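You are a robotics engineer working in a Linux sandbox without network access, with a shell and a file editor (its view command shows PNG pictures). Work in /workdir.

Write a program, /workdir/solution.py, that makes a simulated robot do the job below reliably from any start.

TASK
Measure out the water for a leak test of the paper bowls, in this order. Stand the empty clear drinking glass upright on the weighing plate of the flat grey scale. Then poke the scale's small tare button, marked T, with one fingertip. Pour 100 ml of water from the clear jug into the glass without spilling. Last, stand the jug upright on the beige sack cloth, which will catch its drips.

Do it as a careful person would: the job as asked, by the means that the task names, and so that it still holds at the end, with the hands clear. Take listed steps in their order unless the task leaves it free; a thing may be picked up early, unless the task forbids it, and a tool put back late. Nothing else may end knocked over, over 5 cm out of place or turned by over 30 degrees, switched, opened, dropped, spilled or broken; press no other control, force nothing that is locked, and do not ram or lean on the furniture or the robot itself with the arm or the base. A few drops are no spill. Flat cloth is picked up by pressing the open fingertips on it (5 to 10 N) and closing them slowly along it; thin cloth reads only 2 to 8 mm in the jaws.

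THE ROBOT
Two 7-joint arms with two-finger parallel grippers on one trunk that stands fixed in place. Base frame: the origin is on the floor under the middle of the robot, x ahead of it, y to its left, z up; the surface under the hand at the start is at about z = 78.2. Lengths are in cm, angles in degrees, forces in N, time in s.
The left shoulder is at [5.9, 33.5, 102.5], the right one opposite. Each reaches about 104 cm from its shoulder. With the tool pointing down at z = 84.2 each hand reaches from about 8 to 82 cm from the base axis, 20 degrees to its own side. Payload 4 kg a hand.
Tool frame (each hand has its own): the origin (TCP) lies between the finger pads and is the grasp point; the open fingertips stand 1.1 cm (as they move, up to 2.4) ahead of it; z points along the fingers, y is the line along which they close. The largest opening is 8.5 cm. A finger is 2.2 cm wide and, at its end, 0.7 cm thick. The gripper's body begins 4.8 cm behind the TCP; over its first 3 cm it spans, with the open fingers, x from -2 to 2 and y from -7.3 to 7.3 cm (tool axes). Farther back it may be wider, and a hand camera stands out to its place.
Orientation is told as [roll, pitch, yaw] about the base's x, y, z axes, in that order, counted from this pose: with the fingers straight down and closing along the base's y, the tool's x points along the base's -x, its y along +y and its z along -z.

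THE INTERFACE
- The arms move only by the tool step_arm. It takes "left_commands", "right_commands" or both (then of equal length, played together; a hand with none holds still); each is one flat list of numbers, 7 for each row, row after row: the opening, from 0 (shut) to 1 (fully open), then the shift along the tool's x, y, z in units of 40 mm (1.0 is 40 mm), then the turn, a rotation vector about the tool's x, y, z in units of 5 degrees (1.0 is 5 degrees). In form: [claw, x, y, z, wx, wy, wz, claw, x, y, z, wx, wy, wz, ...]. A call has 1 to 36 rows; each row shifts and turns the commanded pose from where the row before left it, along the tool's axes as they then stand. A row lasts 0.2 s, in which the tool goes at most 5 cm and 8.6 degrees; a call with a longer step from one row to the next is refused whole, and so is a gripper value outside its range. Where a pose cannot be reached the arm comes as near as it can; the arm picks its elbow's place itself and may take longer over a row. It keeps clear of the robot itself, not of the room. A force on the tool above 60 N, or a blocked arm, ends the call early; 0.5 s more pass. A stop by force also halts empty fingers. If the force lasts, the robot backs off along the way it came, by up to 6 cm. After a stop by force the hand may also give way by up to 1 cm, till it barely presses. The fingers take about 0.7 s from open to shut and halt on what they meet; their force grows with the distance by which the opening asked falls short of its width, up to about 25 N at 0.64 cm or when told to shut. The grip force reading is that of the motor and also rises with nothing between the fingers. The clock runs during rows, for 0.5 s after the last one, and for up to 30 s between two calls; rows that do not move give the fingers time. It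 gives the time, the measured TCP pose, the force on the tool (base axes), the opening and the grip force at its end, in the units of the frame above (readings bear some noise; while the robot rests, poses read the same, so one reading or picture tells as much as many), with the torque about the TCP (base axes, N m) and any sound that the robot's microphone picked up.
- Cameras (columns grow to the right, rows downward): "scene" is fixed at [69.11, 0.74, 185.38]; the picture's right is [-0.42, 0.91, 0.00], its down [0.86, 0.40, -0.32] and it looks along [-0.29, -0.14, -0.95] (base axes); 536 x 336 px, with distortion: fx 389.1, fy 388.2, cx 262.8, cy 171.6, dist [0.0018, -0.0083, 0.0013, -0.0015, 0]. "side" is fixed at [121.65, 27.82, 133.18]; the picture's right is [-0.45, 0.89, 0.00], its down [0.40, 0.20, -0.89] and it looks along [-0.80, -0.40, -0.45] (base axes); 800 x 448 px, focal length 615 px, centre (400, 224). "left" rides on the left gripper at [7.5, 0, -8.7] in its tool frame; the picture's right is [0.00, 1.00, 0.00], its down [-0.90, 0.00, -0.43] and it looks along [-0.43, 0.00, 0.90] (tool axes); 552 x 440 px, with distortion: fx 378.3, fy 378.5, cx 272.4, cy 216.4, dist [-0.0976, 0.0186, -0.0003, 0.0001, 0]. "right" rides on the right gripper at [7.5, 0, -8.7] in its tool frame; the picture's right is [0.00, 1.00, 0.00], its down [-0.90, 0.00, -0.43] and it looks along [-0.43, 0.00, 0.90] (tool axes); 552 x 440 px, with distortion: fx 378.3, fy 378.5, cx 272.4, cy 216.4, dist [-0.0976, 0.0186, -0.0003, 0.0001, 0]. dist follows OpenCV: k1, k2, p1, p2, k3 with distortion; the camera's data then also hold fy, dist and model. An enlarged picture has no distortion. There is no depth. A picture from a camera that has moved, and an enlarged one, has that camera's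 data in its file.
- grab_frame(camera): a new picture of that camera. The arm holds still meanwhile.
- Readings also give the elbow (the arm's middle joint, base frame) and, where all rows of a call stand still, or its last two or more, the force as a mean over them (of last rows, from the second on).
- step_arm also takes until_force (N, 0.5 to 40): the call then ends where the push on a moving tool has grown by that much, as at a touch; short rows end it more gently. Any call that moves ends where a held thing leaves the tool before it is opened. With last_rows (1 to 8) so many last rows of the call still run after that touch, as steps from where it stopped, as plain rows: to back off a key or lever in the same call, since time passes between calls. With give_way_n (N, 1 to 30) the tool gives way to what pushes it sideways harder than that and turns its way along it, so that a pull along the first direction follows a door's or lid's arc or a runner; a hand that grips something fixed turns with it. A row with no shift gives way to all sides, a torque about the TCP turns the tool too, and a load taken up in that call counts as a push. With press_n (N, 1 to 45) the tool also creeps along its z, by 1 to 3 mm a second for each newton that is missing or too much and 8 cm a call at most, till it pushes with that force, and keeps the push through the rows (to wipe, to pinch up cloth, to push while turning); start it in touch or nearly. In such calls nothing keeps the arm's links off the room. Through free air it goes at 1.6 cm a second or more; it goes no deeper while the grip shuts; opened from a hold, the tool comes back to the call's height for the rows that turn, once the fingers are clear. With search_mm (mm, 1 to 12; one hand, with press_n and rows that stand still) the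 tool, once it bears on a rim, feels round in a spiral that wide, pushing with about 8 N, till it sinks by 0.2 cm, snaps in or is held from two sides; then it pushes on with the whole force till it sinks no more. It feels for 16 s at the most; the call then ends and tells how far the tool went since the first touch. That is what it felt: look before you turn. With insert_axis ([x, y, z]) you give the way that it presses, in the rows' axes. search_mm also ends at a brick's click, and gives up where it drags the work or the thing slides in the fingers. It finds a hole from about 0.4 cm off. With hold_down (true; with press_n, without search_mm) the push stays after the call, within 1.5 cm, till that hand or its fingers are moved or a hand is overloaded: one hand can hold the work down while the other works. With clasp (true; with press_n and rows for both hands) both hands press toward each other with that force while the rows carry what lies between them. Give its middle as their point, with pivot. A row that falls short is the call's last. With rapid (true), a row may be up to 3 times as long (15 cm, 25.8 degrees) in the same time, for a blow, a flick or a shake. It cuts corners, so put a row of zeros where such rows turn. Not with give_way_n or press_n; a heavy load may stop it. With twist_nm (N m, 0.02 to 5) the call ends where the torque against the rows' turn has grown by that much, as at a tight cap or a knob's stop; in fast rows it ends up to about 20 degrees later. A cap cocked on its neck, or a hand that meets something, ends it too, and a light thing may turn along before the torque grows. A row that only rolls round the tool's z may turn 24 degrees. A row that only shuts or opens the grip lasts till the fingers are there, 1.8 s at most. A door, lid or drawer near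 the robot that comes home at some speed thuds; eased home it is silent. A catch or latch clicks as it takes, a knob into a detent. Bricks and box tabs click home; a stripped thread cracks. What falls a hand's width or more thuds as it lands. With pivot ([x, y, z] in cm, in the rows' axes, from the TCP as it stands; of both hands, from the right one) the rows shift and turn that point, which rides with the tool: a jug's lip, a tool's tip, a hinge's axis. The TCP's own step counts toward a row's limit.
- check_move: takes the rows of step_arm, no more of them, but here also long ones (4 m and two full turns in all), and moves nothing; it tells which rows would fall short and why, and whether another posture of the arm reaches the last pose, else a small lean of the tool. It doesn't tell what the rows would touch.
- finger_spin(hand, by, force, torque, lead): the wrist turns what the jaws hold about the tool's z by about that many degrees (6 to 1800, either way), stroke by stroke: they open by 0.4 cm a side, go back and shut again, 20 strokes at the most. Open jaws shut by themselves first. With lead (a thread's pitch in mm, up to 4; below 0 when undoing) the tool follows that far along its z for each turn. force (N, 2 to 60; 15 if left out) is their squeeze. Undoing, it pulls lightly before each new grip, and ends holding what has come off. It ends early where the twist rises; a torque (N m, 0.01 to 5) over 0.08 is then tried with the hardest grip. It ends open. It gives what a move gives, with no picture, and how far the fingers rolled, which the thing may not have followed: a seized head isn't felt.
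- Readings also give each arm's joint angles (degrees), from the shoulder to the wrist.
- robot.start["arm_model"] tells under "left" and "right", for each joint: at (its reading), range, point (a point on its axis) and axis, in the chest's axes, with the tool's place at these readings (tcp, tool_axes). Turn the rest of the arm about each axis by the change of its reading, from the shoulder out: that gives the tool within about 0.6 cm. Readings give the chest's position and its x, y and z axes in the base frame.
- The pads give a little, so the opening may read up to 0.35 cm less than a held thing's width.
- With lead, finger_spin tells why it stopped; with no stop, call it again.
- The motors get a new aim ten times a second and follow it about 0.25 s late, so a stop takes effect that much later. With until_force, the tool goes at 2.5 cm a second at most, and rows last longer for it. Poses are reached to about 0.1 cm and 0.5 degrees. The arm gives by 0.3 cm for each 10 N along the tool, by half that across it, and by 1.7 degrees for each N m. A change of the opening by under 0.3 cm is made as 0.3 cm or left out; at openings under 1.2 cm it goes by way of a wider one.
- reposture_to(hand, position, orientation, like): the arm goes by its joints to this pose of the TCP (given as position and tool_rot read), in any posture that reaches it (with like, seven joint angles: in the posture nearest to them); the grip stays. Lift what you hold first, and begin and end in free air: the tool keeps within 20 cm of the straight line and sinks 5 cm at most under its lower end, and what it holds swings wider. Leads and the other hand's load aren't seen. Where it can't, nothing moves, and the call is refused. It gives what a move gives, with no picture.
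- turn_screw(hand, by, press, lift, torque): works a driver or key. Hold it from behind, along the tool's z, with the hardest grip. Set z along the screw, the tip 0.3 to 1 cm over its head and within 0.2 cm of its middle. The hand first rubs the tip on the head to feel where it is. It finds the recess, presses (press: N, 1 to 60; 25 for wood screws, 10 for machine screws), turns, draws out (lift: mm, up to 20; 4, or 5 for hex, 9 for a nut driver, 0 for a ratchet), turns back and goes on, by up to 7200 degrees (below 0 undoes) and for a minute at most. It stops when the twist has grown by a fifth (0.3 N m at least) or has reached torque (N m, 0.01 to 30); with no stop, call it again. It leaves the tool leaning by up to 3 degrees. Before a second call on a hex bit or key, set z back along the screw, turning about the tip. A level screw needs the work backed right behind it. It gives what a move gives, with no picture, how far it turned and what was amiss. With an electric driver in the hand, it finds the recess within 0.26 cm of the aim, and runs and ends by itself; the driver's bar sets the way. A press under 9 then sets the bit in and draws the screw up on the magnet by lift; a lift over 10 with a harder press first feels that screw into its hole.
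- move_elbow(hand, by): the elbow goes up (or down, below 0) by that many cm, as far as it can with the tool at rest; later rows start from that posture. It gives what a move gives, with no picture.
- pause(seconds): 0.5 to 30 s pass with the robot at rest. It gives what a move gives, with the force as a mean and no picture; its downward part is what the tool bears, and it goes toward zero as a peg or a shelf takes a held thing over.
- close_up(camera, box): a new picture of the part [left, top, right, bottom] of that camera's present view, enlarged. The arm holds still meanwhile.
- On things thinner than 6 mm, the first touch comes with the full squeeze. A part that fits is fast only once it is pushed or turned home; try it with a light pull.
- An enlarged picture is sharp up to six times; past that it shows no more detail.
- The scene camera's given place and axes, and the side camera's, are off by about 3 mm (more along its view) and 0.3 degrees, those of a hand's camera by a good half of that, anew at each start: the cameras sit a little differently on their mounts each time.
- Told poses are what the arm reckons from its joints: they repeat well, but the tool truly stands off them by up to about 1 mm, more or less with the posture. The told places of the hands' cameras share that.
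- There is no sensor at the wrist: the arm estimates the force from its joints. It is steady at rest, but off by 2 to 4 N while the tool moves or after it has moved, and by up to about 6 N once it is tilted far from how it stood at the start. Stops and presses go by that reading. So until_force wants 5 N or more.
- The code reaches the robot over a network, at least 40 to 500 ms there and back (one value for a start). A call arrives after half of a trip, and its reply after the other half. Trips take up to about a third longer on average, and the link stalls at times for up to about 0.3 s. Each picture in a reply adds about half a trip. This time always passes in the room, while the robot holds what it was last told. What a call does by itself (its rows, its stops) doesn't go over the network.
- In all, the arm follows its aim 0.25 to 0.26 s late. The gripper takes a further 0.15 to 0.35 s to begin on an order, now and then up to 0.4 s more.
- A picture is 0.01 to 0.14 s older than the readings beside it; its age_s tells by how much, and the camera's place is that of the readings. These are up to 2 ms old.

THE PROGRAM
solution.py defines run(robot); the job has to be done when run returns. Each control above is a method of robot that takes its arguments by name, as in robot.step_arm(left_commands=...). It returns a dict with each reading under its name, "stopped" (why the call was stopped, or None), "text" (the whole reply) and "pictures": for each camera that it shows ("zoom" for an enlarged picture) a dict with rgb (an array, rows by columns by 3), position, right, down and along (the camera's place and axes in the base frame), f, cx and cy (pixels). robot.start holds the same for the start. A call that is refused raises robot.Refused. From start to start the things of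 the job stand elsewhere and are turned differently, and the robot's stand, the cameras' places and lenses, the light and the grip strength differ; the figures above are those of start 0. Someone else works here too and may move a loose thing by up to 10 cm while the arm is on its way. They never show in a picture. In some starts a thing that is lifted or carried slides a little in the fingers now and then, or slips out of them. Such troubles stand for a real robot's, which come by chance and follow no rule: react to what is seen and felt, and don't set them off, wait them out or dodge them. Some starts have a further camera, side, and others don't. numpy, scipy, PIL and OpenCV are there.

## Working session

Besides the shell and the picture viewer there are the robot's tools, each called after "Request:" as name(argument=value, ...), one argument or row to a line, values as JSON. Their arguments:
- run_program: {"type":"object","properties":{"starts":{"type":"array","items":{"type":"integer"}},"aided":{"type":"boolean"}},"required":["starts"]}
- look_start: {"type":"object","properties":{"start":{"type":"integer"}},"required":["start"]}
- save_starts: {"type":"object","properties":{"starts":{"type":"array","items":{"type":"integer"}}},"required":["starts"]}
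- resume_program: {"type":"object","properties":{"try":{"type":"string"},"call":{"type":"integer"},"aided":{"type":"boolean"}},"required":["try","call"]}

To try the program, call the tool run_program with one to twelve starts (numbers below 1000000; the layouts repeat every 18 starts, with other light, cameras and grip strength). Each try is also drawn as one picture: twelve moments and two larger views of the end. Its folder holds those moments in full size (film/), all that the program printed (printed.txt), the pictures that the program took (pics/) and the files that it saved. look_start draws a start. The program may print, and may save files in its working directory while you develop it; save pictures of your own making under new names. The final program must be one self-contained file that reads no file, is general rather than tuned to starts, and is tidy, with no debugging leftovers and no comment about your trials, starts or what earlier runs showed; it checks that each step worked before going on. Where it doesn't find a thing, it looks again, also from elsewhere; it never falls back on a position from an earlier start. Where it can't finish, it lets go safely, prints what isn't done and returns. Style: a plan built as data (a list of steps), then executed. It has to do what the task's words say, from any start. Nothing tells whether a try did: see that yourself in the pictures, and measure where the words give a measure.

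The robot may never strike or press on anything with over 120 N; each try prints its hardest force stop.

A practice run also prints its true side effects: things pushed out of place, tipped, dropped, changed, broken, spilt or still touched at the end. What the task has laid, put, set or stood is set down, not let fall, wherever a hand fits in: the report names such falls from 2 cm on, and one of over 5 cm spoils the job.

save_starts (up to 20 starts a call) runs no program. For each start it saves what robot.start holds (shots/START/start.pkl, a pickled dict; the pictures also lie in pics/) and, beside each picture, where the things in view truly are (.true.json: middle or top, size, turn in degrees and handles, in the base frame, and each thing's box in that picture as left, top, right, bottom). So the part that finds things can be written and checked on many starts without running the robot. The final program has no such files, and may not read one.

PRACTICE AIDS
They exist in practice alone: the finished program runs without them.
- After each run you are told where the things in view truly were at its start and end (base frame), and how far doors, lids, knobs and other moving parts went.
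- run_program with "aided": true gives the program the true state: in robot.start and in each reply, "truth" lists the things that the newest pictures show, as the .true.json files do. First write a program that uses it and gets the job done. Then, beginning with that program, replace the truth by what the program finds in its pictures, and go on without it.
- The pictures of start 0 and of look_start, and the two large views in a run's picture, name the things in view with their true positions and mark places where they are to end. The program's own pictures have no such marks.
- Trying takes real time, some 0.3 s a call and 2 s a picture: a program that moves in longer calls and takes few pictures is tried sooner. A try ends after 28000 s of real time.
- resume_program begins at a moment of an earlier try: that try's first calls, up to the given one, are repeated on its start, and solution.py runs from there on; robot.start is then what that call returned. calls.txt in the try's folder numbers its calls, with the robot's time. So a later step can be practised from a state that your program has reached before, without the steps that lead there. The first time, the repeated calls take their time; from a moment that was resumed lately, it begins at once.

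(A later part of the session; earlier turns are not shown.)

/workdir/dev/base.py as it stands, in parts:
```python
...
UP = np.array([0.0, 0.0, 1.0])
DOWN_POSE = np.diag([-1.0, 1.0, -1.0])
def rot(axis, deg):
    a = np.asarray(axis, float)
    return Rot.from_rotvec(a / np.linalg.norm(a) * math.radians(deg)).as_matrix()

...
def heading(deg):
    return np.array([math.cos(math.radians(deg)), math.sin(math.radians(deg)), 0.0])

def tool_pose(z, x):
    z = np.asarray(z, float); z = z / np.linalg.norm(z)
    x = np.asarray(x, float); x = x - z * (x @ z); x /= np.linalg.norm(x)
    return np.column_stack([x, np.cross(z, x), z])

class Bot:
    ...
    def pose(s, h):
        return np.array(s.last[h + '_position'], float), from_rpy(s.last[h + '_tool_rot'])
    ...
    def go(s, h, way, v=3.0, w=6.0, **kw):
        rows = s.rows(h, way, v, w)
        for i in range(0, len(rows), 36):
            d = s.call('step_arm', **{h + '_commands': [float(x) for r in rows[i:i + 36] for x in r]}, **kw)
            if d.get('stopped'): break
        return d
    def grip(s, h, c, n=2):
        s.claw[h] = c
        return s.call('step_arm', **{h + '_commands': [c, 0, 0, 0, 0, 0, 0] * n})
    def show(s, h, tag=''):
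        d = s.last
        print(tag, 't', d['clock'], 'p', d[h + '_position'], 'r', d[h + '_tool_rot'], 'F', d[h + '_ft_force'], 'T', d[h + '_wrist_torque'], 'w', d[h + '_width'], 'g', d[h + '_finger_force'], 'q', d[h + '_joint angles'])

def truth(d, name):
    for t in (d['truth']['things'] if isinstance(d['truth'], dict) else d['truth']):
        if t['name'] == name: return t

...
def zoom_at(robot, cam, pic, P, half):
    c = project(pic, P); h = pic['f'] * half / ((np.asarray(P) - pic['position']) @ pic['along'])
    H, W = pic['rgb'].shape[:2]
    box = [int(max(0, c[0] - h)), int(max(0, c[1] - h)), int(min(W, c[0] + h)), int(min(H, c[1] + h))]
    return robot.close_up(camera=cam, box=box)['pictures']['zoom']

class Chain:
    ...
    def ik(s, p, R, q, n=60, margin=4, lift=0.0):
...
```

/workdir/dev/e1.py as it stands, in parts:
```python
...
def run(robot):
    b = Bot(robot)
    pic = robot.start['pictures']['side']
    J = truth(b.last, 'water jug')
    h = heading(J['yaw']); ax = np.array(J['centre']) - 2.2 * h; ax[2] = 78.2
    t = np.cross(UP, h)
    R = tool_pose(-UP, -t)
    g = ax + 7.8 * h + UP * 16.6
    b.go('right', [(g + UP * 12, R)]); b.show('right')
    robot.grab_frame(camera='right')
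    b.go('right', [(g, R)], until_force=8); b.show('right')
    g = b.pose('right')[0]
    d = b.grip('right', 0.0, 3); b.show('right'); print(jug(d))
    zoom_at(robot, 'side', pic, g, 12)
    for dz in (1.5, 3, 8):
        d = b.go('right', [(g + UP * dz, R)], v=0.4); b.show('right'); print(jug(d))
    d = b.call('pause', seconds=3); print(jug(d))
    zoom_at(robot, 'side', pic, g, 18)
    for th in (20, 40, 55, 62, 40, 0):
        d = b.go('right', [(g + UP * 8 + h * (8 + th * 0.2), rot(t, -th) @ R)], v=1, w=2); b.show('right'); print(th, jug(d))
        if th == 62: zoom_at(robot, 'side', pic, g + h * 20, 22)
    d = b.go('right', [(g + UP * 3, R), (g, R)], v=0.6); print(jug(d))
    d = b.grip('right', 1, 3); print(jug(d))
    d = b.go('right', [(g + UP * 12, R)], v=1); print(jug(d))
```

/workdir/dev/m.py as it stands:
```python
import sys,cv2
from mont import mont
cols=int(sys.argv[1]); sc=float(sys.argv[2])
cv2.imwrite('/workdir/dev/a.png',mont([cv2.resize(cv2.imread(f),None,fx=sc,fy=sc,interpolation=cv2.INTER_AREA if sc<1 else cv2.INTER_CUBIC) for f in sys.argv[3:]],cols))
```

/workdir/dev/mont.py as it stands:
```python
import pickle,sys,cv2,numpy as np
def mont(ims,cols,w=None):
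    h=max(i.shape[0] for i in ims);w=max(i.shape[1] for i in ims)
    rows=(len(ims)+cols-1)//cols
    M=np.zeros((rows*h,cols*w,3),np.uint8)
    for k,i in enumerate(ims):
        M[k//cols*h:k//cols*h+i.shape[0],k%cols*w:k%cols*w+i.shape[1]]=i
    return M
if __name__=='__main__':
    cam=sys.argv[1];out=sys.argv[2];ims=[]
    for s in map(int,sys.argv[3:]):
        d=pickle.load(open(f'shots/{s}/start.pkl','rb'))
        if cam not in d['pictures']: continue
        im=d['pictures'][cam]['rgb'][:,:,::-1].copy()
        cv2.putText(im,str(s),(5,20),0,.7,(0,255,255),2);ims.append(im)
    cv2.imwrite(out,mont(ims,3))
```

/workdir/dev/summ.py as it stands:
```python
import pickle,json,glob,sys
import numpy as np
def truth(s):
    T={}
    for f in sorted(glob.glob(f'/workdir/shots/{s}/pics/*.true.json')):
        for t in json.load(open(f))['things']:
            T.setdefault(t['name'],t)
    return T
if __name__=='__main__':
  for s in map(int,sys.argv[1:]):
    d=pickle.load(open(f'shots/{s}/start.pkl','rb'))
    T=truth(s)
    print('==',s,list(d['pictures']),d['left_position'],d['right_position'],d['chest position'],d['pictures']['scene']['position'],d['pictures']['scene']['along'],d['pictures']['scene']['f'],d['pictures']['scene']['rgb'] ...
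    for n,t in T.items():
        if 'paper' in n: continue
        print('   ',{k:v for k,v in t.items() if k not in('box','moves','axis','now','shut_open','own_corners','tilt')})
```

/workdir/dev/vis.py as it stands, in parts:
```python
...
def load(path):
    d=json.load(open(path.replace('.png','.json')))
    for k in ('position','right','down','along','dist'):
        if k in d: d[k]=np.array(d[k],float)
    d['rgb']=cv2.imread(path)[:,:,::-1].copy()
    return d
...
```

View /workdir/dev/a.png

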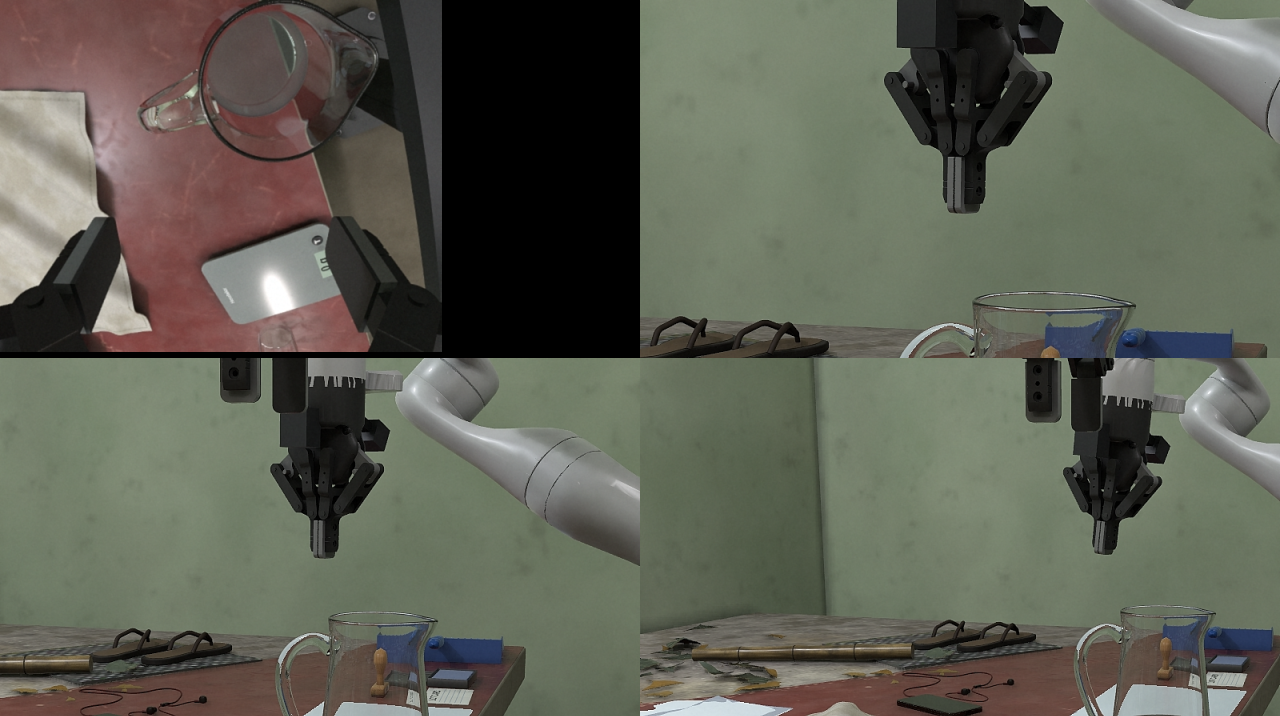

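```bash
cd /workdir; sed -i 's/R = tool_pose(-UP, -t)/R = tool_pose(-UP, t)/; s/h \* (8 + th \* 0.2)/h * (8 + th * 0.2) + t * 8/' dev/e1.py; cat dev/base.py dev/e1.py > solution.py
```

```text
(no output)
```

Request:
run_program(
  starts=[2],
  aided=true,
)

```text
start 2: the program ran to its end; ended at 63 s after 20 calls; force stops 0; side effects: none; picture: runs/007_start2/film.png
truly, at the start (base frame, cm): tumbler middle [51.9, 21.3, 82.8], turned 93.0 degrees; kitchen scale pan top [48.3, 5.0, 80.0], turned -90.0 degrees; kitchen scale tare button middle [37.9, -0.5, 80.1], slid to -0.0 (shut 0.0, open 0.2); water jug middle [40.5, -30.1, 88.7], turned -4.0 degrees; sack cloth middle [85.7, -20.9, 79.0], its own corners [[74.3, 10.0, 78.3], [59.2, -34.9, 78.5], [96.3, -52.5, 79.4], [112.5, -4.9, 78.8]], 94% lying open; kitchen scale middle [46.5, 5.0, 79.1], turned -90.0 degrees
truly, at the end (base frame, cm): tumbler middle [51.9, 21.3, 82.8], turned 93.0 degrees; kitchen scale pan top [48.3, 5.0, 80.0], turned -90.0 degrees; kitchen scale tare button middle [37.9, -0.5, 80.1], slid to -0.0 (shut 0.0, open 0.2); water jug middle [49.7, -23.5, 88.7], turned 17.0 degrees; sack cloth middle [85.7, -20.9, 79.0], its own corners [[74.3, 10.0, 78.3], [59.2, -34.9, 78.5], [96.3, -52.5, 79.4], [112.5, -4.9, 78.8]], 94% lying open; kitchen scale middle [46.5, 5.0, 79.1], turned -90.0 degrees
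truly, parts that move: kitchen scale tare button slides from 0 (shut) to 2 (open) mm: -0 at the start, -0 to -0 on the way, -0 at the end
 95.76] r [0.3, 0.3, -94.1] F [0.9, -0.4, -7.1] T [-0.02, -1.04, -0.03] w 6.52 g 26.8 q [14.1, 17.5, 14.0, 103.2, -5.1, 59.5, 87.8]
([40.6, -30.1, 88.8], -4.0, 'tilt', 2, [78.0, 99.5], [[48.7, -30.7, 91.4]])
 t 17.9 p [46.0, -30.38, 98.16] r [-1.5, 0.0, -93.9] F [0.2, -0.9, -14.8] T [0.14, -0.92, 0.01] w 6.37 g 26.9 q [14.0, 17.3, 13.9, 98.6, -4.6, 66.1, 87.3]
([40.4, -30.0, 91.4], -4.0, 'tilt', 5, [80.2, 102.6], [[48.6, -30.6, 93.5]])
 t 21.2 p [46.06, -30.59, 102.98] r [-0.3, -0.1, -93.9] F [-0.4, -1.2, -14.1] T [0.16, -1.18, 0.06] w 6.37 g 26.8 q [14.0, 14.0, 13.7, 93.6, -3.4, 73.1, 86.4]
([40.6, -30.2, 96.0], -4.0, 'tilt', 4, [85.0, 107.1], [[48.8, -30.8, 98.4]])
([40.6, -30.2, 96.0], -4.0, 'tilt', 4, [85.0, 107.1], [[48.7, -30.8, 98.3]])
STOPPED stopped in row 14 (right hand): the held thing left the tool; the commanded pose is now the measured one
 t 29.2 p [57.57, -23.78, 102.95] r [18.4, -0.1, -94.0] F [-0.3, -2.3, 0.7] T [0.31, -0.04, 0.17] w 2.56 g 0.0 q [21.9, 18.3, 11.9, 90.8, 1.4, 53.6, 74.2]
20 ([51.0, -24.3, 88.8], -7.0, 'tilt', 2, [78.0, 99.6], [[59.0, -25.3, 91.5]])
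 t 33.0 p [62.66, -23.71, 102.9] r [39.9, 0.1, -94.2] F [-1.5, -2.9, 0.4] T [0.31, -0.12, 0.23] w 0.0 g 19.9 q [31.6, 16.1, 19.8, 105.9, 17.2, 21.6, 57.5]
40 ([50.6, -24.0, 88.7], -6.0, 'tilt', 0, [78.2, 99.2], [[58.6, -24.8, 91.6]])
 t 35.8 p [65.57, -23.84, 102.95] r [55.1, -0.2, -93.6] F [0.6, -3.4, 3.1] T [0.37, 0.39, 0.43] w 0.0 g 19.8 q [57.0, 24.1, 53.1, 116.7, 27.0, -6.3, 42.1]
55 ([50.6, -24.0, 88.7], -6.0, 'tilt', 0, [78.2, 99.2], [[58.6, -24.8, 91.6]])
 t 37.4 p [66.94, -23.92, 102.95] r [62.0, 0.1, -94.0] F [0.2, -3.9, 1.3] T [0.31, 0.0, 0.48] w 0.0 g 19.5 q [62.0, 31.8, 62.4, 120.4, 20.5, -19.4, 42.4]
62 ([50.6, -24.0, 88.7], -6.0, 'tilt', 0, [78.2, 99.2], [[58.6, -24.8, 91.6]])
 t 41.3 p [62.53, -23.57, 102.89] r [40.3, -0.1, -94.3] F [0.2, -2.1, 0.8] T [0.35, 0.14, 0.23] w 0.0 g 19.6 q [32.1, 15.9, 19.8, 106.4, 19.7, 21.2, 54.8]
40 ([50.6, -24.0, 88.7], -6.0, 'tilt', 0, [78.2, 99.2], [[58.6, -24.8, 91.6]])
 t 46.4 p [54.58, -22.97, 102.94] r [-0.2, 0.0, -93.8] F [0.3, -0.4, -0.7] T [0.11, 0.14, 0.01] w 0.0 g 19.6 q [15.9, 26.6, 7.2, 74.8, -3.3, 79.0, 77.4]
0 ([50.6, -24.0, 88.7], -6.0, 'tilt', 0, [78.2, 99.2], [[58.6, -24.8, 91.6]])
([50.3, -27.3, 89.6], -20.0, 'tilt', 11, [77.8, 101.3], [[57.6, -30.5, 92.7]])
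([50.0, -27.8, 89.6], -17.0, 'tilt', 13, [78.0, 101.3], [[57.5, -30.8, 92.5]])
([49.7, -23.5, 88.7], 17.0, 'tilt', 0, [78.2, 99.2], [[57.3, -21.1, 91.6]])
```

```bash
cd /workdir; head -12 runs/007_start2/printed.txt | sed 's/ q \[.*//'; python3 dev/m.py 2 0.7 $(ls runs/007_start2/pics/*.png | grep -v 000_)
```

```text
 t 3.9 p [46.1, -30.47, 106.81] r [-0.2, 0.0, -94.0] F [-1.1, 0.6, -0.6] T [-0.1, -0.08, 0.03] w 8.51 g 0.0
 t 10.2 p [46.03, -30.49, 94.91] r [0.2, 0.0, -94.0] F [-2.5, -0.2, 3.5] T [-0.02, -0.03, 0.04] w 8.51 g 0.3
 t 12.2 p [46.28, -30.51, 95.24] r [1.6, -0.1, -94.1] F [-1.3, -0.3, 7.6] T [-0.27, -0.66, 0.0] w 6.69 g 23.5
([40.9, -30.1, 88.8], -4.0, 'tilt', 2, [77.9, 99.7], [[49.1, -30.8, 91.3]])
 t 14.9 p [45.9, -30.44, 95.76] r [0.3, 0.3, -94.1] F [0.9, -0.4, -7.1] T [-0.02, -1.04, -0.03] w 6.52 g 26.8
([40.6, -30.1, 88.8], -4.0, 'tilt', 2, [78.0, 99.5], [[48.7, -30.7, 91.4]])
 t 17.9 p [46.0, -30.38, 98.16] r [-1.5, 0.0, -93.9] F [0.2, -0.9, -14.8] T [0.14, -0.92, 0.01] w 6.37 g 26.9
([40.4, -30.0, 91.4], -4.0, 'tilt', 5, [80.2, 102.6], [[48.6, -30.6, 93.5]])
 t 21.2 p [46.06, -30.59, 102.98] r [-0.3, -0.1, -93.9] F [-0.4, -1.2, -14.1] T [0.16, -1.18, 0.06] w 6.37 g 26.8
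([40.6, -30.2, 96.0], -4.0, 'tilt', 4, [85.0, 107.1], [[48.8, -30.8, 98.4]])
([40.6, -30.2, 96.0], -4.0, 'tilt', 4, [85.0, 107.1], [[48.7, -30.8, 98.3]])
STOPPED stopped in row 14 (right hand): the held thing left the tool; the commanded pose is now the measured one
```

View /workdir/dev/a.png

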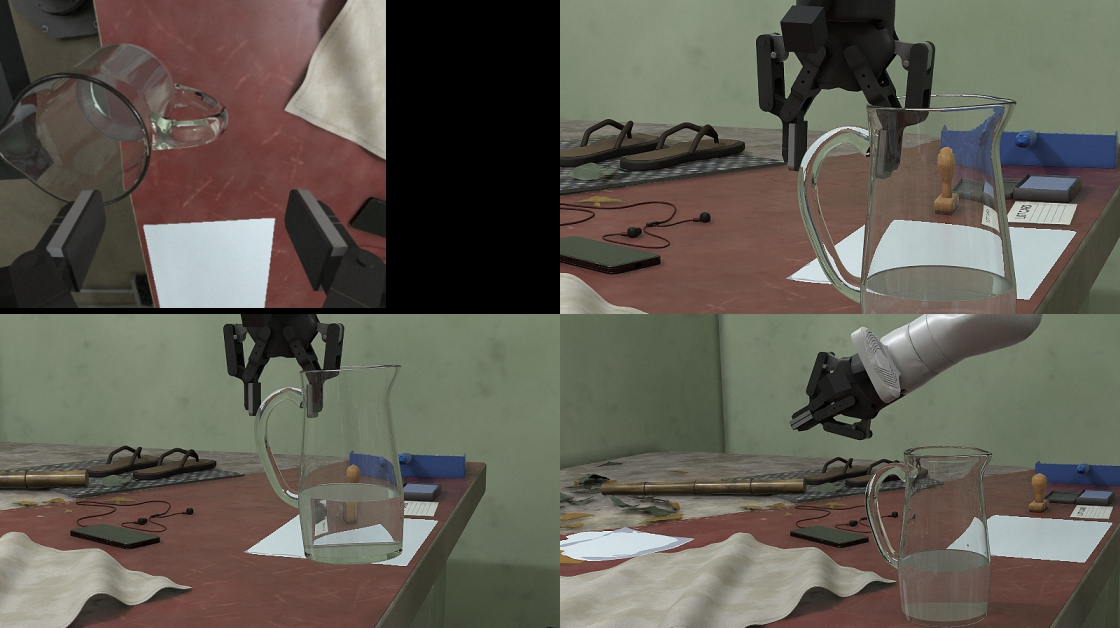

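```bash
cd /workdir; cat > dev/sweep.py <<'E'
from base import *
from summ import truth as tr
import pickle,sys
def jugR(yaw,tilt=0): return rot(UP,yaw)@rot([0,1,0],-tilt)
def grip_in_jug(side,slant,cam,beta=15,az=10):
    z=np.array([0,side*math.cos(math.radians(slant)),-math.sin(math.radians(slant))])
    return rot([0,1,0],beta)@rot(UP,side*az)@tool_pose(z,cam*UP)
G=np.array([10.1,0,14]); LIP=np.array([-6.55,0,21])
def margin(ch,q): return np.degrees(np.minimum(q-ch.lim[:,0],ch.lim[:,1]-q))
def sols(ch,p,R):
    out=[]
    for s in ([0,20,0,90,0,70],[0,20,0,90,0,-70],[0,20,0,90,120,70],[0,20,0,90,-120,70],[-90,20,-90,90,0,70],[90,20,90,90,0,70]):
        for q7 in (-120,0,120):
            q,e,P=ch.ik(p,R,np.radians(s+[q7]),n=70,lift=0.3)
            if e<5e-3 and not any(np.abs(q-o[0]).max()<.5 for o in out): out.append((q,P))
    return out
if __name__=='__main__':
  for s in range(18):
    d=pickle.load(open(f'/workdir/shots/{s}/start.pkl','rb')); T=tr(s); ch=Chain(d,'right')
    J=T['water jug']; h=heading(J['yaw']); ax=np.array(J['centre'])-2.2*h; ax[2]=78.2
    line=f"{s:2d} yaw {J['yaw']:5.0f} "
    for side in (1,-1):
        for sl in (25,35,45,55):
            R=jugR(J['yaw'])@grip_in_jug(side,sl,1); p=ax+jugR(J['yaw'])@G
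            best=None
            for q7 in (-120,0,120):
              for s0 in ([0,20,0,90,0,70],[-60,20,-60,90,0,70],[0,20,0,120,0,-30]):
                q,e,P=ch.ik(p,R,np.radians(s0+[q7]),n=70,lift=0.3,margin=2)
                if e<5e-3:
                    m=margin(ch,q)[[1,3,5]].min()
                    if best is None or P[3,2]>best[1]: best=(m,P[3,2])
            line+=' %3.0f/%3.0f'%best if best else '    -   '
        line+=' |'
    print(line)
E
cd dev; time python3 sweep.py
```

```text
 0 yaw   174   24/134  20/138  16/141  12/143 |  10/135   6/139   3/142   2/144 |
 1 yaw  -164   27/133  23/137  20/140  16/142 |  14/134  11/138   8/141   7/143 |
 2 yaw    -4   22/127  25/130  29/132  33/134 |  11/124  15/127  21/130  25/132 |
 3 yaw   -35   32/133  32/136  34/138  35/139 |   8/125  13/129  19/132  25/135 |
 4 yaw   -88     -       -       -      6/144 |    -       -      6/127  17/131 |
 5 yaw    87     -       -      3/126  14/130 |    -       -      2/142  10/143 |
 6 yaw   -47   23/134  25/137  28/139  32/140 |    -      2/123   9/128  17/131 |
 7 yaw   165   27/133  23/137  19/140  14/143 |    -       -       -       -    |
 8 yaw   132   12/128  19/132  28/135  37/138 |    -       -       -       -    |
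 9 yaw    17   11/119  15/121  16/124  18/126 |   5/116   6/119  10/122  14/125 |
10 yaw    96     -       -      2/125  14/130 |    -       -      2/142  11/143 |
11 yaw    -3   29/131  33/134  37/136  41/138 |  10/126  16/129  23/132  28/135 |
12 yaw  -136     -       -       -       -    |  31/132  33/135  28/139  23/141 |
13 yaw  -127     -       -       -       -    |   8/124  16/129  25/133  34/136 |
14 yaw   163   22/134  18/138  14/141  11/143 |  13/135  10/139   7/142   5/144 |
15 yaw   132    2/124  11/128  20/132  30/136 |    -       -       -       -    |
16 yaw   -45   15/134  18/138  22/140  28/141 |    -       -       -     11/129 |
17 yaw   -76     -       -      3/142  10/143 |    -       -      7/128  18/132 |
real	0m12.108s
user	0m11.862s
sys	0m0.175s
```

```bash
cd /workdir; cat >> dev/base.py <<'E'

def jug_true(d):
    from scipy.optimize import least_squares
    J = truth(d, 'water jug')
    if not J: return None
    c = np.array(J['centre']); v = np.array(J['handles'][0]) - c
    def f(w):
        R = Rot.from_euler('xyz', w, degrees=True).as_matrix()
        ext = abs(R[2]) @ [17.5, 11.9, 21.0]
        return np.r_[(R @ [8.03, 0, 2.9] - v) / 0.04, ((w[2] - J['yaw'] + 180) % 360 - 180) / (0.3 if J['tilt'] < 55 else 30), (math.degrees(math.acos(min(1, R[2, 2]))) - J['tilt']) / 0.3, (ext - (J['foot_top_z'][1] - J['foot_top_z'][0])) / 0.05]
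    y0 = J['yaw']
    best = min((least_squares(f, [a, -J['tilt'] * sg, y0]) for a in (-5, 5) for sg in (1, -1)), key=lambda r: r.cost)
    R = Rot.from_euler('xyz', best.x, degrees=True).as_matrix()
    return c - R @ [2.2, 0, 10.5], R

def jugR(yaw, tilt=0): return rot(UP, yaw) @ rot([0, 1, 0], -tilt)
def grip_in_jug(side, slant, cam, beta=15, az=10):
    z = np.array([0, side * math.cos(math.radians(slant)), -math.sin(math.radians(slant))])
    return rot([0, 1, 0], beta) @ rot(UP, side * az) @ tool_pose(z, cam * UP)
def fmt(v, n=1): return '[' + ' '.join(f'{x:.{n}f}' for x in v) + ']'
E
cat > dev/e1.py <<'E'
def run(robot):
    b = Bot(robot)
    pic = robot.start['pictures']['side']
    o0, RJ0 = jug_true(b.last); yaw0 = math.degrees(math.atan2(RJ0[1, 0], RJ0[0, 0]))
    first = True
    for slant, beta, az, G in TESTS:
        o, RJ = jug_true(b.last)
        Rg = grip_in_jug(1, slant, 1, beta, az); G = np.array([G[0], 0, G[1]])
        R = RJ @ Rg; g = o + RJ @ G
        def rel(tag):
            p, Rt = b.pose('right'); oj, Rj = jug_true(b.last)
            D = (Rt @ Rg.T).T @ Rj
            print('  ', tag, 'rot', fmt(np.degrees(Rot.from_matrix(D).as_rotvec()), 0), 'tcp in jug', fmt(Rj.T @ (p - oj)), 'w', b.last['right_width'], 'g', b.last['right_finger_force'], 'Fz', b.last['right_ft_force'][2])
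        b.claw['right'] = 0.5
        print('== slant', slant, 'beta', beta, 'az', az, G)
        pre = g - RJ[:, 1] * 5 + UP * 1.0 + RJ[:, 0] * 0.5
        if first:
            b.go('right', [(pre + UP * 20 - RJ[:, 1] * 5, R)]); first = False
        b.go('right', [(pre + UP * 3 - RJ[:, 1] * 3, R), (pre, R)])
        b.go('right', [(g, R)], until_force=8); rel('in')
        b.grip('right', 0.0, 3); rel('shut')
        b.go('right', [(g + UP * 5, R)], v=0.5); rel('up')
        zoom_at(robot, 'side', pic, g, 16)
        for th in (35, 58, 0):
            b.go('right', [(o0 + RJ0 @ G + UP * (5 + th * 0.1), jugR(yaw0, th) @ Rg)], v=1, w=2); rel(th)
        p, Rt = b.pose('right'); oj, Rj = jug_true(b.last)
        Rn = jugR(yaw0) @ Rj.T @ Rt; pn = o0 + jugR(yaw0) @ Rj.T @ (p - oj)
        b.go('right', [(pn + UP * 2, Rn), (pn, Rn)], v=0.6)
        b.grip('right', 0.5, 3)
        b.go('right', [(pn - RJ0[:, 1] * 7 + UP * 2, Rn)], v=1)
TESTS = [(50, 0, 15, (10.1, 13.5)), (50, 15, 0, (10.1, 13.5)), (50, 15, 15, (10.1, 13.5)), (50, 25, 0, (10.0, 12.5)), (35, 15, 10, (10.1, 15)), (35, 20, 10, (9.8, 11.5))]
E
cat dev/base.py dev/e1.py > solution.py
```

```text
(no output)
```

Request:
run_program(
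  starts=[3],
  aided=true,
)

```text
start 3: the program ran to its end; ended at 221 s after 67 calls; force stops 0; side effects: none; picture: runs/008_start3/film.png
truly, at the start (base frame, cm): tumbler middle [30.0, 43.5, 82.8], turned -149.0 degrees; kitchen scale pan top [38.3, 0.0, 80.0], turned -90.0 degrees; kitchen scale tare button middle [27.9, -5.5, 80.1], slid to -0.0 (shut 0.0, open 0.2); water jug middle [34.0, -34.0, 88.7], turned -35.0 degrees; sack cloth middle [75.7, -25.9, 79.0], its own corners [[64.3, 5.0, 78.3], [49.2, -39.8, 78.5], [86.3, -57.5, 79.4], [102.5, -9.9, 78.8]], 94% lying open; kitchen scale middle [36.5, 0.0, 79.1], turned -90.0 degrees
truly, at the end (base frame, cm): tumbler middle [30.0, 43.5, 82.8], turned -149.0 degrees; kitchen scale pan top [38.3, 0.0, 80.0], turned -90.0 degrees; kitchen scale tare button middle [27.9, -5.5, 80.1], slid to -0.0 (shut 0.0, open 0.2); water jug middle [33.7, -34.6, 88.7], turned -31.0 degrees; sack cloth middle [75.7, -25.9, 79.0], its own corners [[64.3, 5.0, 78.3], [49.2, -39.8, 78.5], [86.3, -57.5, 79.4], [102.5, -9.9, 78.8]], 94% lying open; large carrier bag middle [37.5, -75.7, 78.2], its own corners [[25.5, -60.0, 78.2], [25.5, -92.0, 78.2], [49.5, -92.0, 78.2], [49.5, -60.0, 78.4]], 100% lying open; mobile phone middle [71.7, -62.8, 78.6], turned -114.0 degrees
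truly, parts that move: kitchen scale tare button slides from 0 (shut) to 2 (open) mm: -0 at the start, -0 to -0 on the way, -0 at the end
] tcp in jug [10.1 -0.1 13.7] w 1.85 g 28.4 Fz -14.1
   58 rot [-7 -4 4] tcp in jug [10.1 -0.1 13.8] w 1.65 g 29.5 Fz -15.3
   0 rot [-8 -12 7] tcp in jug [10.0 -0.1 13.7] w 1.91 g 29.3 Fz -15.4
== slant 50 beta 15 az 0 [10.1  0.  13.5]
   in rot [-0 0 0] tcp in jug [10.1 -0.2 13.5] w 4.29 g 0.0 Fz -1.1
   shut rot [-0 1 4] tcp in jug [10.0 -0.4 13.3] w 2.0 g 28.4 Fz -0.3
   up rot [-3 -2 11] tcp in jug [10.0 -0.5 13.3] w 2.09 g 28.1 Fz -16.2
   35 rot [-1 -0 8] tcp in jug [10.0 -0.5 13.3] w 2.05 g 27.6 Fz -15.3
   58 rot [1 5 9] tcp in jug [10.0 -0.6 13.5] w 1.65 g 29.4 Fz -15.9
   0 rot [1 -1 12] tcp in jug [9.9 -0.6 13.4] w 1.96 g 29.5 Fz -15.6
== slant 50 beta 15 az 15 [10.1  0.  13.5]
   in rot [-0 0 0] tcp in jug [10.1 -0.0 13.5] w 4.2 g 0.1 Fz -0.7
   shut rot [-1 1 6] tcp in jug [10.1 -0.2 13.4] w 2.2 g 26.3 Fz -0.9
   up rot [-7 -5 25] tcp in jug [10.0 -0.2 13.5] w 2.29 g 27.7 Fz -16.6
   35 rot [-0 -1 11] tcp in jug [10.0 -0.2 13.4] w 2.24 g 26.1 Fz -16.1
   58 rot [-3 9 6] tcp in jug [10.1 -0.3 13.6] w 1.67 g 30.1 Fz -13.4
   0 rot [-8 -3 23] tcp in jug [9.9 -0.3 13.5] w 2.09 g 29.4 Fz -15.6
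== slant 50 beta 25 az 0 [10.   0.  12.5]
   in rot [-0 0 0] tcp in jug [9.9 -0.1 12.4] w 4.29 g 0.2 Fz -1.7
   shut rot [-0 2 7] tcp in jug [9.9 -0.4 12.3] w 2.11 g 26.7 Fz -4.8
   up rot [-1 1 15] tcp in jug [9.8 -0.4 12.4] w 2.16 g 28.4 Fz -15.0
   35 rot [-1 3 6] tcp in jug [9.9 -0.3 12.4] w 2.09 g 27.7 Fz -14.9
   58 rot [0 9 7] tcp in jug [9.9 -0.5 12.5] w 1.61 g 29.1 Fz -14.5
   0 rot [-1 5 13] tcp in jug [9.8 -0.4 12.5] w 1.76 g 30.2 Fz -13.9
== slant 35 beta 15 az 10 [10.1  0.  15. ]
   in rot [0 0 0] tcp in jug [10.2 -0.1 15.0] w 4.25 g 0.2 Fz -2.7
   shut rot [-1 3 3] tcp in jug [9.9 -0.4 15.0] w 2.75 g 29.3 Fz -0.5
   up rot [-8 -1 17] tcp in jug [9.9 -0.4 14.9] w 2.79 g 29.9 Fz -16.1
   35 rot [-7 9 3] tcp in jug [10.0 -0.6 14.8] w 2.11 g 29.0 Fz -15.0
   58 rot [-8 19 1] tcp in jug [10.1 -0.7 14.8] w 1.61 g 29.8 Fz -16.0
   0 rot [-11 -0 8] tcp in jug [10.1 -0.5 14.5] w 2.29 g 29.7 Fz -14.6
== slant 35 beta 20 az 10 [ 9.8  0.  11.5]
   in rot [0 0 -0] tcp in jug [9.9 -0.0 11.5] w 4.29 g 0.0 Fz -1.4
   shut rot [-0 1 1] tcp in jug [9.7 -0.1 11.5] w 1.52 g 29.5 Fz -1.1
   up rot [-3 -11 14] tcp in jug [9.8 -0.1 11.7] w 2.09 g 29.8 Fz -16.7
   35 rot [-2 -3 5] tcp in jug [9.8 -0.1 11.8] w 1.72 g 28.8 Fz -16.3
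   58 rot [-2 2 3] tcp in jug [9.8 -0.1 11.9] w 1.47 g 30.0 Fz -15.4
   0 rot [-6 -10 11] tcp in jug [9.8 -0.1 12.1] w 2.05 g 30.2 Fz -14.3
```

```bash
cd /workdir; head -28 runs/008_start3/printed.txt; python3 dev/m.py 3 0.65 $(ls runs/008_start3/pics/*.png | grep -v 000_)
```

```text
== slant 50 beta 0 az 15 [10.1  0.  13.5]
   in rot [-0 0 0] tcp in jug [10.2 0.0 13.6] w 4.31 g 0.0 Fz -1.4
   shut rot [-1 -1 1] tcp in jug [10.0 -0.0 13.7] w 1.85 g 30.0 Fz 1.3
   up rot [-7 -12 7] tcp in jug [10.0 -0.0 13.6] w 1.96 g 28.6 Fz -16.3
   35 rot [-6 -8 5] tcp in jug [10.1 -0.1 13.7] w 1.85 g 28.4 Fz -14.1
   58 rot [-7 -4 4] tcp in jug [10.1 -0.1 13.8] w 1.65 g 29.5 Fz -15.3
   0 rot [-8 -12 7] tcp in jug [10.0 -0.1 13.7] w 1.91 g 29.3 Fz -15.4
== slant 50 beta 15 az 0 [10.1  0.  13.5]
   in rot [-0 0 0] tcp in jug [10.1 -0.2 13.5] w 4.29 g 0.0 Fz -1.1
   shut rot [-0 1 4] tcp in jug [10.0 -0.4 13.3] w 2.0 g 28.4 Fz -0.3
   up rot [-3 -2 11] tcp in jug [10.0 -0.5 13.3] w 2.09 g 28.1 Fz -16.2
   35 rot [-1 -0 8] tcp in jug [10.0 -0.5 13.3] w 2.05 g 27.6 Fz -15.3
   58 rot [1 5 9] tcp in jug [10.0 -0.6 13.5] w 1.65 g 29.4 Fz -15.9
   0 rot [1 -1 12] tcp in jug [9.9 -0.6 13.4] w 1.96 g 29.5 Fz -15.6
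== slant 50 beta 15 az 15 [10.1  0.  13.5]
   in rot [-0 0 0] tcp in jug [10.1 -0.0 13.5] w 4.2 g 0.1 Fz -0.7
   shut rot [-1 1 6] tcp in jug [10.1 -0.2 13.4] w 2.2 g 26.3 Fz -0.9
   up rot [-7 -5 25] tcp in jug [10.0 -0.2 13.5] w 2.29 g 27.7 Fz -16.6
   35 rot [-0 -1 11] tcp in jug [10.0 -0.2 13.4] w 2.24 g 26.1 Fz -16.1
   58 rot [-3 9 6] tcp in jug [10.1 -0.3 13.6] w 1.67 g 30.1 Fz -13.4
   0 rot [-8 -3 23] tcp in jug [9.9 -0.3 13.5] w 2.09 g 29.4 Fz -15.6
== slant 50 beta 25 az 0 [10.   0.  12.5]
   in rot [-0 0 0] tcp in jug [9.9 -0.1 12.4] w 4.29 g 0.2 Fz -1.7
   shut rot [-0 2 7] tcp in jug [9.9 -0.4 12.3] w 2.11 g 26.7 Fz -4.8
   up rot [-1 1 15] tcp in jug [9.8 -0.4 12.4] w 2.16 g 28.4 Fz -15.0
   35 rot [-1 3 6] tcp in jug [9.9 -0.3 12.4] w 2.09 g 27.7 Fz -14.9
   58 rot [0 9 7] tcp in jug [9.9 -0.5 12.5] w 1.61 g 29.1 Fz -14.5
   0 rot [-1 5 13] tcp in jug [9.8 -0.4 12.5] w 1.76 g 30.2 Fz -13.9
```

View /workdir/dev/a.png

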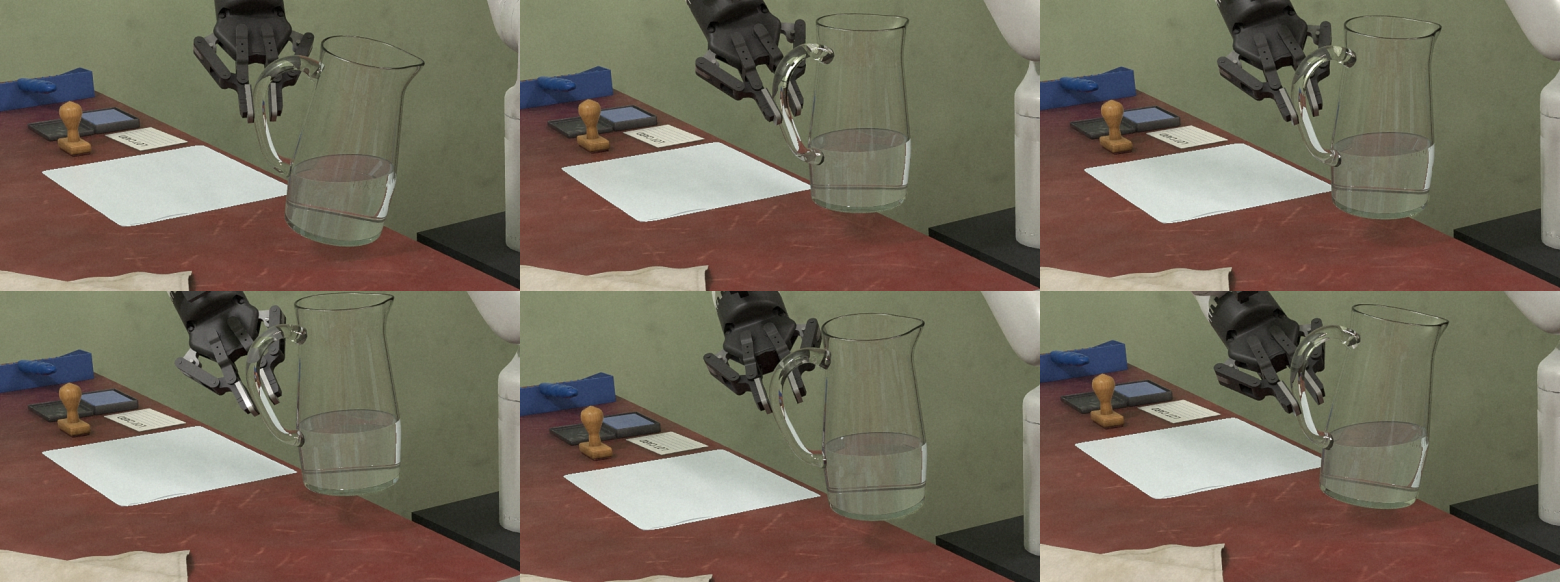

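```bash
cd /workdir; cat >> dev/base.py <<'E'

CAM_AT = np.array([7.5, 0, -8.7])
CAM_AXES = np.column_stack([[0, 1, 0], [-0.9025, 0, -0.4305], [-0.4305, 0, 0.9025]])
def view_pose(eye, target, down):
    a = np.asarray(target, float) - eye; a /= np.linalg.norm(a)
    d = np.asarray(down, float); d = d - a * (d @ a); d /= np.linalg.norm(d)
    R = Rot.from_matrix(np.column_stack([np.cross(d, a), d, a]) @ CAM_AXES.T).as_matrix()
    return eye - R @ CAM_AT, R
def tip_pose(p, R, local): return p - R @ local, R
E
cat > dev/e2.py <<'E'
def run(robot):
    b = Bot(robot)
    S = robot.start
    G = np.array(truth(S, 'tumbler')['centre']); pan = np.array(truth(S, 'kitchen scale pan')['top']); btn = np.array(truth(S, 'kitchen scale tare button')['handles'][0])
    D = DOWN_POSE
    b.go('left', [(np.array([G[0], G[1], 95.0]), D)]); d = robot.grab_frame(camera='left'); print('glass', truth(d, 'tumbler'))
    G = np.array(truth(d, 'tumbler')['centre'])
    g = np.array([G[0], G[1], 85.0])
    b.go('left', [(g + [-2.5, 0, 6], D)])
    b.go('left', [(g + [-2.5, 0, 0], D), (g, D)], until_force=8); b.show('left')
    b.grip('left', 0, 2); b.show('left')
    t = np.array([pan[0], pan[1], 86.8])
    d = b.go('left', [(g + UP * 3.5, D), (t + UP * 1.7, D)], v=1.5); b.show('left'); print(truth(d, 'tumbler'))
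    robot.grab_frame(camera='left')
    d = b.go('left', [(t - UP * 0.8, D)], v=0.2, until_force=5); b.show('left'); print(truth(d, 'tumbler'))
    b.grip('left', 1, 2)
    b.go('left', [(t + UP * 3, D), (t + UP * 9, D)], v=1.5)
    robot.grab_frame(camera='left')
    R = rot([1, 0, 0], 12) @ D
    tip = np.array([0, -4.6, 1.1])
    b.go('left', [tip_pose(btn + UP * 14, R, tip), tip_pose(btn + UP * 8, R, tip)]); robot.grab_frame(camera='left')
    b.go('left', [tip_pose(btn + UP * 1, R, tip)]); robot.grab_frame(camera='left')
    d = b.go('left', [tip_pose(btn - UP * 0.8, R, tip)], v=0.15, until_force=8); b.show('left'); print(d['text'][:150]); print(truth(d, 'kitchen scale tare button'))
    if 'side' in S['pictures']: zoom_at(robot, 'side', S['pictures']['side'], btn, 9)
    b.go('left', [tip_pose(btn + UP * 14, R, tip)]); robot.grab_frame(camera='left')
    eye = pan + [-11, 25, 34]
    pw, Rw = view_pose(eye, pan + [-4, 0, 10], -UP)
    b.go('left', [(pw, Rw)]); b.show('left'); robot.grab_frame(camera='left')
    o, RJ = jug_true(S); yaw0 = math.degrees(math.atan2(RJ[1, 0], RJ[0, 0]))
    Rg = grip_in_jug(1, 50, 1, 15, -5); Gj = np.array([10.1, 0, 13.5]); LIP = np.array([-6.55, 0, 21])
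    R = RJ @ Rg; g = o + RJ @ Gj
    def rel(tag):
        p, Rt = b.pose('right'); oj, Rj = jug_true(b.last)
        Dd = (Rt @ Rg.T).T @ Rj
        print('  ', tag, 't', b.last['clock'], 'rot', fmt(np.degrees(Rot.from_matrix(Dd).as_rotvec()), 0), 'tcp in jug', fmt(Rj.T @ (p - oj)), 'tilt', truth(b.last, 'water jug')['tilt'], 'lip', fmt(oj + Rj @ LIP - pan), 'w', b.last['right_width'], 'Fz', b.last['right_ft_force'][2], fmt(b.last['right_joint angles'], 0))
        return Rj.T @ (p - oj), Rj.T @ Rt
    b.claw['right'] = 0.5
    pre = g - RJ[:, 1] * 5 + UP * 1.0 + RJ[:, 0] * 0.5
    b.go('right', [(pre + UP * 20 - RJ[:, 1] * 5, R)])
    b.go('right', [(pre + UP * 3 - RJ[:, 1] * 3, R), (pre, R)])
    b.go('right', [(g, R)], until_force=8); rel('in')
    b.grip('right', 0.0, 3); rel('shut')
    b.go('right', [(g + UP * 4.5, R)], v=0.5); Gm, Rm = rel('up')
    PY = -30; h = heading(PY)
    def lip_pose(lip, th):
        Rj = jugR(PY, th); return lip + Rj @ (Gm - LIP), Rj @ Rm
    rim = pan + UP * 9.2
    def lip_for(th):
        return rim + h * np.interp(th, [0, 40, 60], [12, 6, 1.0]) + UP * np.interp(th, [0, 40, 60, 70], [14.5, 9, 3.5, 2.5])
    b.go('right', [lip_pose(lip_for(0), 0)], v=1.5, w=3); Gm, Rm = rel('there'); robot.grab_frame(camera='left')
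    for th in (20, 40, 50, 58):
        b.go('right', [lip_pose(lip_for(th), th)], v=1, w=2); Gm, Rm = rel(th); robot.grab_frame(camera='left')
    for th in np.arange(60, 80, 1.0):
        b.go('right', [lip_pose(lip_for(th), th)], v=0.5, w=0.5); rel(th); d = robot.grab_frame(camera='left')
        if th in (70, 79): print([t for t in d['truth'] if t['name'] in ('tumbler', 'kitchen scale', 'water jug', 'kitchen scale pan')])
E
cat dev/base.py dev/e2.py > solution.py
```

```text
(no output)
```

Request:
run_program(
  starts=[3],
  aided=true,
)

```text
start 3: the program ran to its end; ended at 193 s after 79 calls; force stops 0; side effects: jug tipped; jug is still touched; picture: runs/009_start3/film.png
truly, at the start (base frame, cm): tumbler middle [30.0, 43.5, 82.8], turned -149.0 degrees; kitchen scale pan top [38.3, 0.0, 80.0], turned -90.0 degrees; kitchen scale tare button middle [27.9, -5.5, 80.1], slid to -0.0 (shut 0.0, open 0.2); water jug middle [34.0, -34.0, 88.7], turned -35.0 degrees; sack cloth middle [75.7, -25.9, 79.0], its own corners [[64.3, 5.0, 78.3], [49.2, -39.8, 78.5], [86.3, -57.5, 79.4], [102.5, -9.9, 78.8]], 94% lying open; kitchen scale middle [36.5, 0.0, 79.1], turned -90.0 degrees
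truly, at the end (base frame, cm): tumbler middle [37.9, 4.3, 84.6], turned -145.0 degrees; kitchen scale pan top [38.3, 0.0, 80.0], turned -90.0 degrees; kitchen scale tare button middle [27.9, -5.5, 80.1], slid to -0.0 (shut 0.0, open 0.2); water jug middle [50.8, -7.2, 95.0], turned -31.0 degrees; sack cloth middle [75.7, -25.9, 79.0], its own corners [[64.3, 5.0, 78.3], [49.2, -39.8, 78.5], [86.3, -57.5, 79.4], [102.5, -9.9, 78.8]], 94% lying open; kitchen scale middle [36.5, 0.0, 79.1], turned -90.0 degrees; paper offcut middle [56.3, 21.8, 78.7], turned -89.0 degrees; paper offcut middle [59.6, 19.4, 78.5], turned -86.0 degrees; paper offcut middle [57.4, 28.0, 78.7], turned -90.0 degrees; long paper trimming middle [58.6, 26.0, 79.2], its own corners [[51.8, 31.6, 79.0], [55.0, 27.0, 79.6], [66.0, 21.0, 78.5], [52.9, 32.5, 78.9]], 100% lying open; paper offcut middle [57.0, 31.6, 80.9], turned -99.0 degrees; paper offcut middle [60.1, 23.7, 78.7], turned -90.0 degrees; paper offcut middle [58.4, 27.4, 78.9], turned -89.0 degrees; paper offcut middle [56.6, 32.9, 78.4], turned -90.0 degrees; foil paper bowl middle [84.1, 3.6, 79.9], turned -80.0 degrees; paper offcut middle [65.4, 26.3, 80.6], turned -90.0 degrees
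truly, parts that move: kitchen scale tare button slides from 0 (shut) to 2 (open) mm: -0 at the start, -0 to -0 on the way, -0 at the end
1 [102 38 90 141 -151 38 174]
   69.0 t 115.9 rot [-4 3 5] tcp in jug [10.0 -1.1 13.4] tilt 60 lip [1.2 0.1 12.7] w 1.52 Fz -15.1 [102 38 90 141 -151 38 174]
   70.0 t 121.6 rot [-4 3 5] tcp in jug [10.0 -1.1 13.4] tilt 60 lip [1.2 0.1 12.7] w 1.52 Fz -15.1 [102 38 90 141 -151 38 174]
[{'name': 'tumbler', 'centre': [37.9, 4.3, 84.6], 'size': [8.0, 7.8, 9.2], 'yaw': -145.0, 'tilt': 0, 'foot_top_z': [80.0, 89.2]}, {'name': 'kitchen scale pan', 'top': [38.3, 0.0, 80.0], 'size': [14.6, 14.0], 'yaw': -90.0}, {'name': 'water jug', 'centre': [50.8, -7.2, 95.0], 'size': [17.5, 11.9, 21.0], 'yaw': -31.0, 'tilt': 60, 'foot_top_z': [82.2, 107.8], 'handles': [[52.1, -8.0, 103.4]]}, {'name': 'kitchen scale', 'centre': [36.5, 0.0, 79.1], 'size': [17.0, 22.0, 1.8], 'yaw': -90.0, 'tilt': 0, 'foot_top_z': [78.2, 80.0]}]
   71.0 t 127.7 rot [-4 3 5] tcp in jug [10.0 -1.1 13.4] tilt 60 lip [1.2 0.1 12.7] w 1.52 Fz -15.2 [102 38 90 141 -151 38 174]
   72.0 t 134.2 rot [-4 3 5] tcp in jug [10.0 -1.1 13.4] tilt 60 lip [1.2 0.1 12.7] w 1.52 Fz -15.4 [102 38 90 141 -151 38 174]
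   73.0 t 141.0 rot [-4 3 5] tcp in jug [10.0 -1.1 13.4] tilt 60 lip [1.2 0.1 12.7] w 1.52 Fz -15.1 [102 38 90 141 -151 38 174]
   74.0 t 148.3 rot [-4 3 5] tcp in jug [10.0 -1.1 13.4] tilt 60 lip [1.2 0.1 12.7] w 1.52 Fz -15.2 [102 38 90 141 -151 38 174]
   75.0 t 156.0 rot [-4 3 5] tcp in jug [10.0 -1.1 13.4] tilt 60 lip [1.2 0.1 12.7] w 1.52 Fz -15.2 [102 38 90 141 -151 38 174]
   76.0 t 164.1 rot [-2 4 6] tcp in jug [10.0 -1.1 13.5] tilt 60 lip [0.9 -0.3 12.7] w 1.52 Fz -15.3 [102 38 90 141 -151 38 174]
   77.0 t 172.5 rot [-2 4 6] tcp in jug [10.0 -1.1 13.5] tilt 60 lip [0.9 -0.3 12.7] w 1.52 Fz -14.9 [102 38 90 141 -151 38 174]
   78.0 t 181.5 rot [-2 4 6] tcp in jug [10.0 -1.1 13.5] tilt 60 lip [0.9 -0.3 12.7] w 1.52 Fz -15.3 [102 38 90 141 -151 38 174]
   79.0 t 191.8 rot [-1 4 6] tcp in jug [10.0 -1.2 13.5] tilt 60 lip [0.8 -0.5 12.8] w 1.52 Fz -15.4 [102 38 90 141 -151 38 174]
[{'name': 'tumbler', 'centre': [37.9, 4.3, 84.6], 'size': [8.0, 7.8, 9.2], 'yaw': -145.0, 'tilt': 0, 'foot_top_z': [80.0, 89.2]}, {'name': 'kitchen scale pan', 'top': [38.3, 0.0, 80.0], 'size': [14.6, 14.0], 'yaw': -90.0}, {'name': 'water jug', 'centre': [50.8, -7.2, 95.0], 'size': [17.5, 11.9, 21.0], 'yaw': -31.0, 'tilt': 60, 'foot_top_z': [82.2, 107.9], 'handles': [[52.2, -8.0, 103.4]]}, {'name': 'kitchen scale', 'centre': [36.5, 0.0, 79.1], 'size': [17.0, 22.0, 1.8], 'yaw': -90.0, 'tilt': 0, 'foot_top_z': [78.2, 80.0]}]
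```

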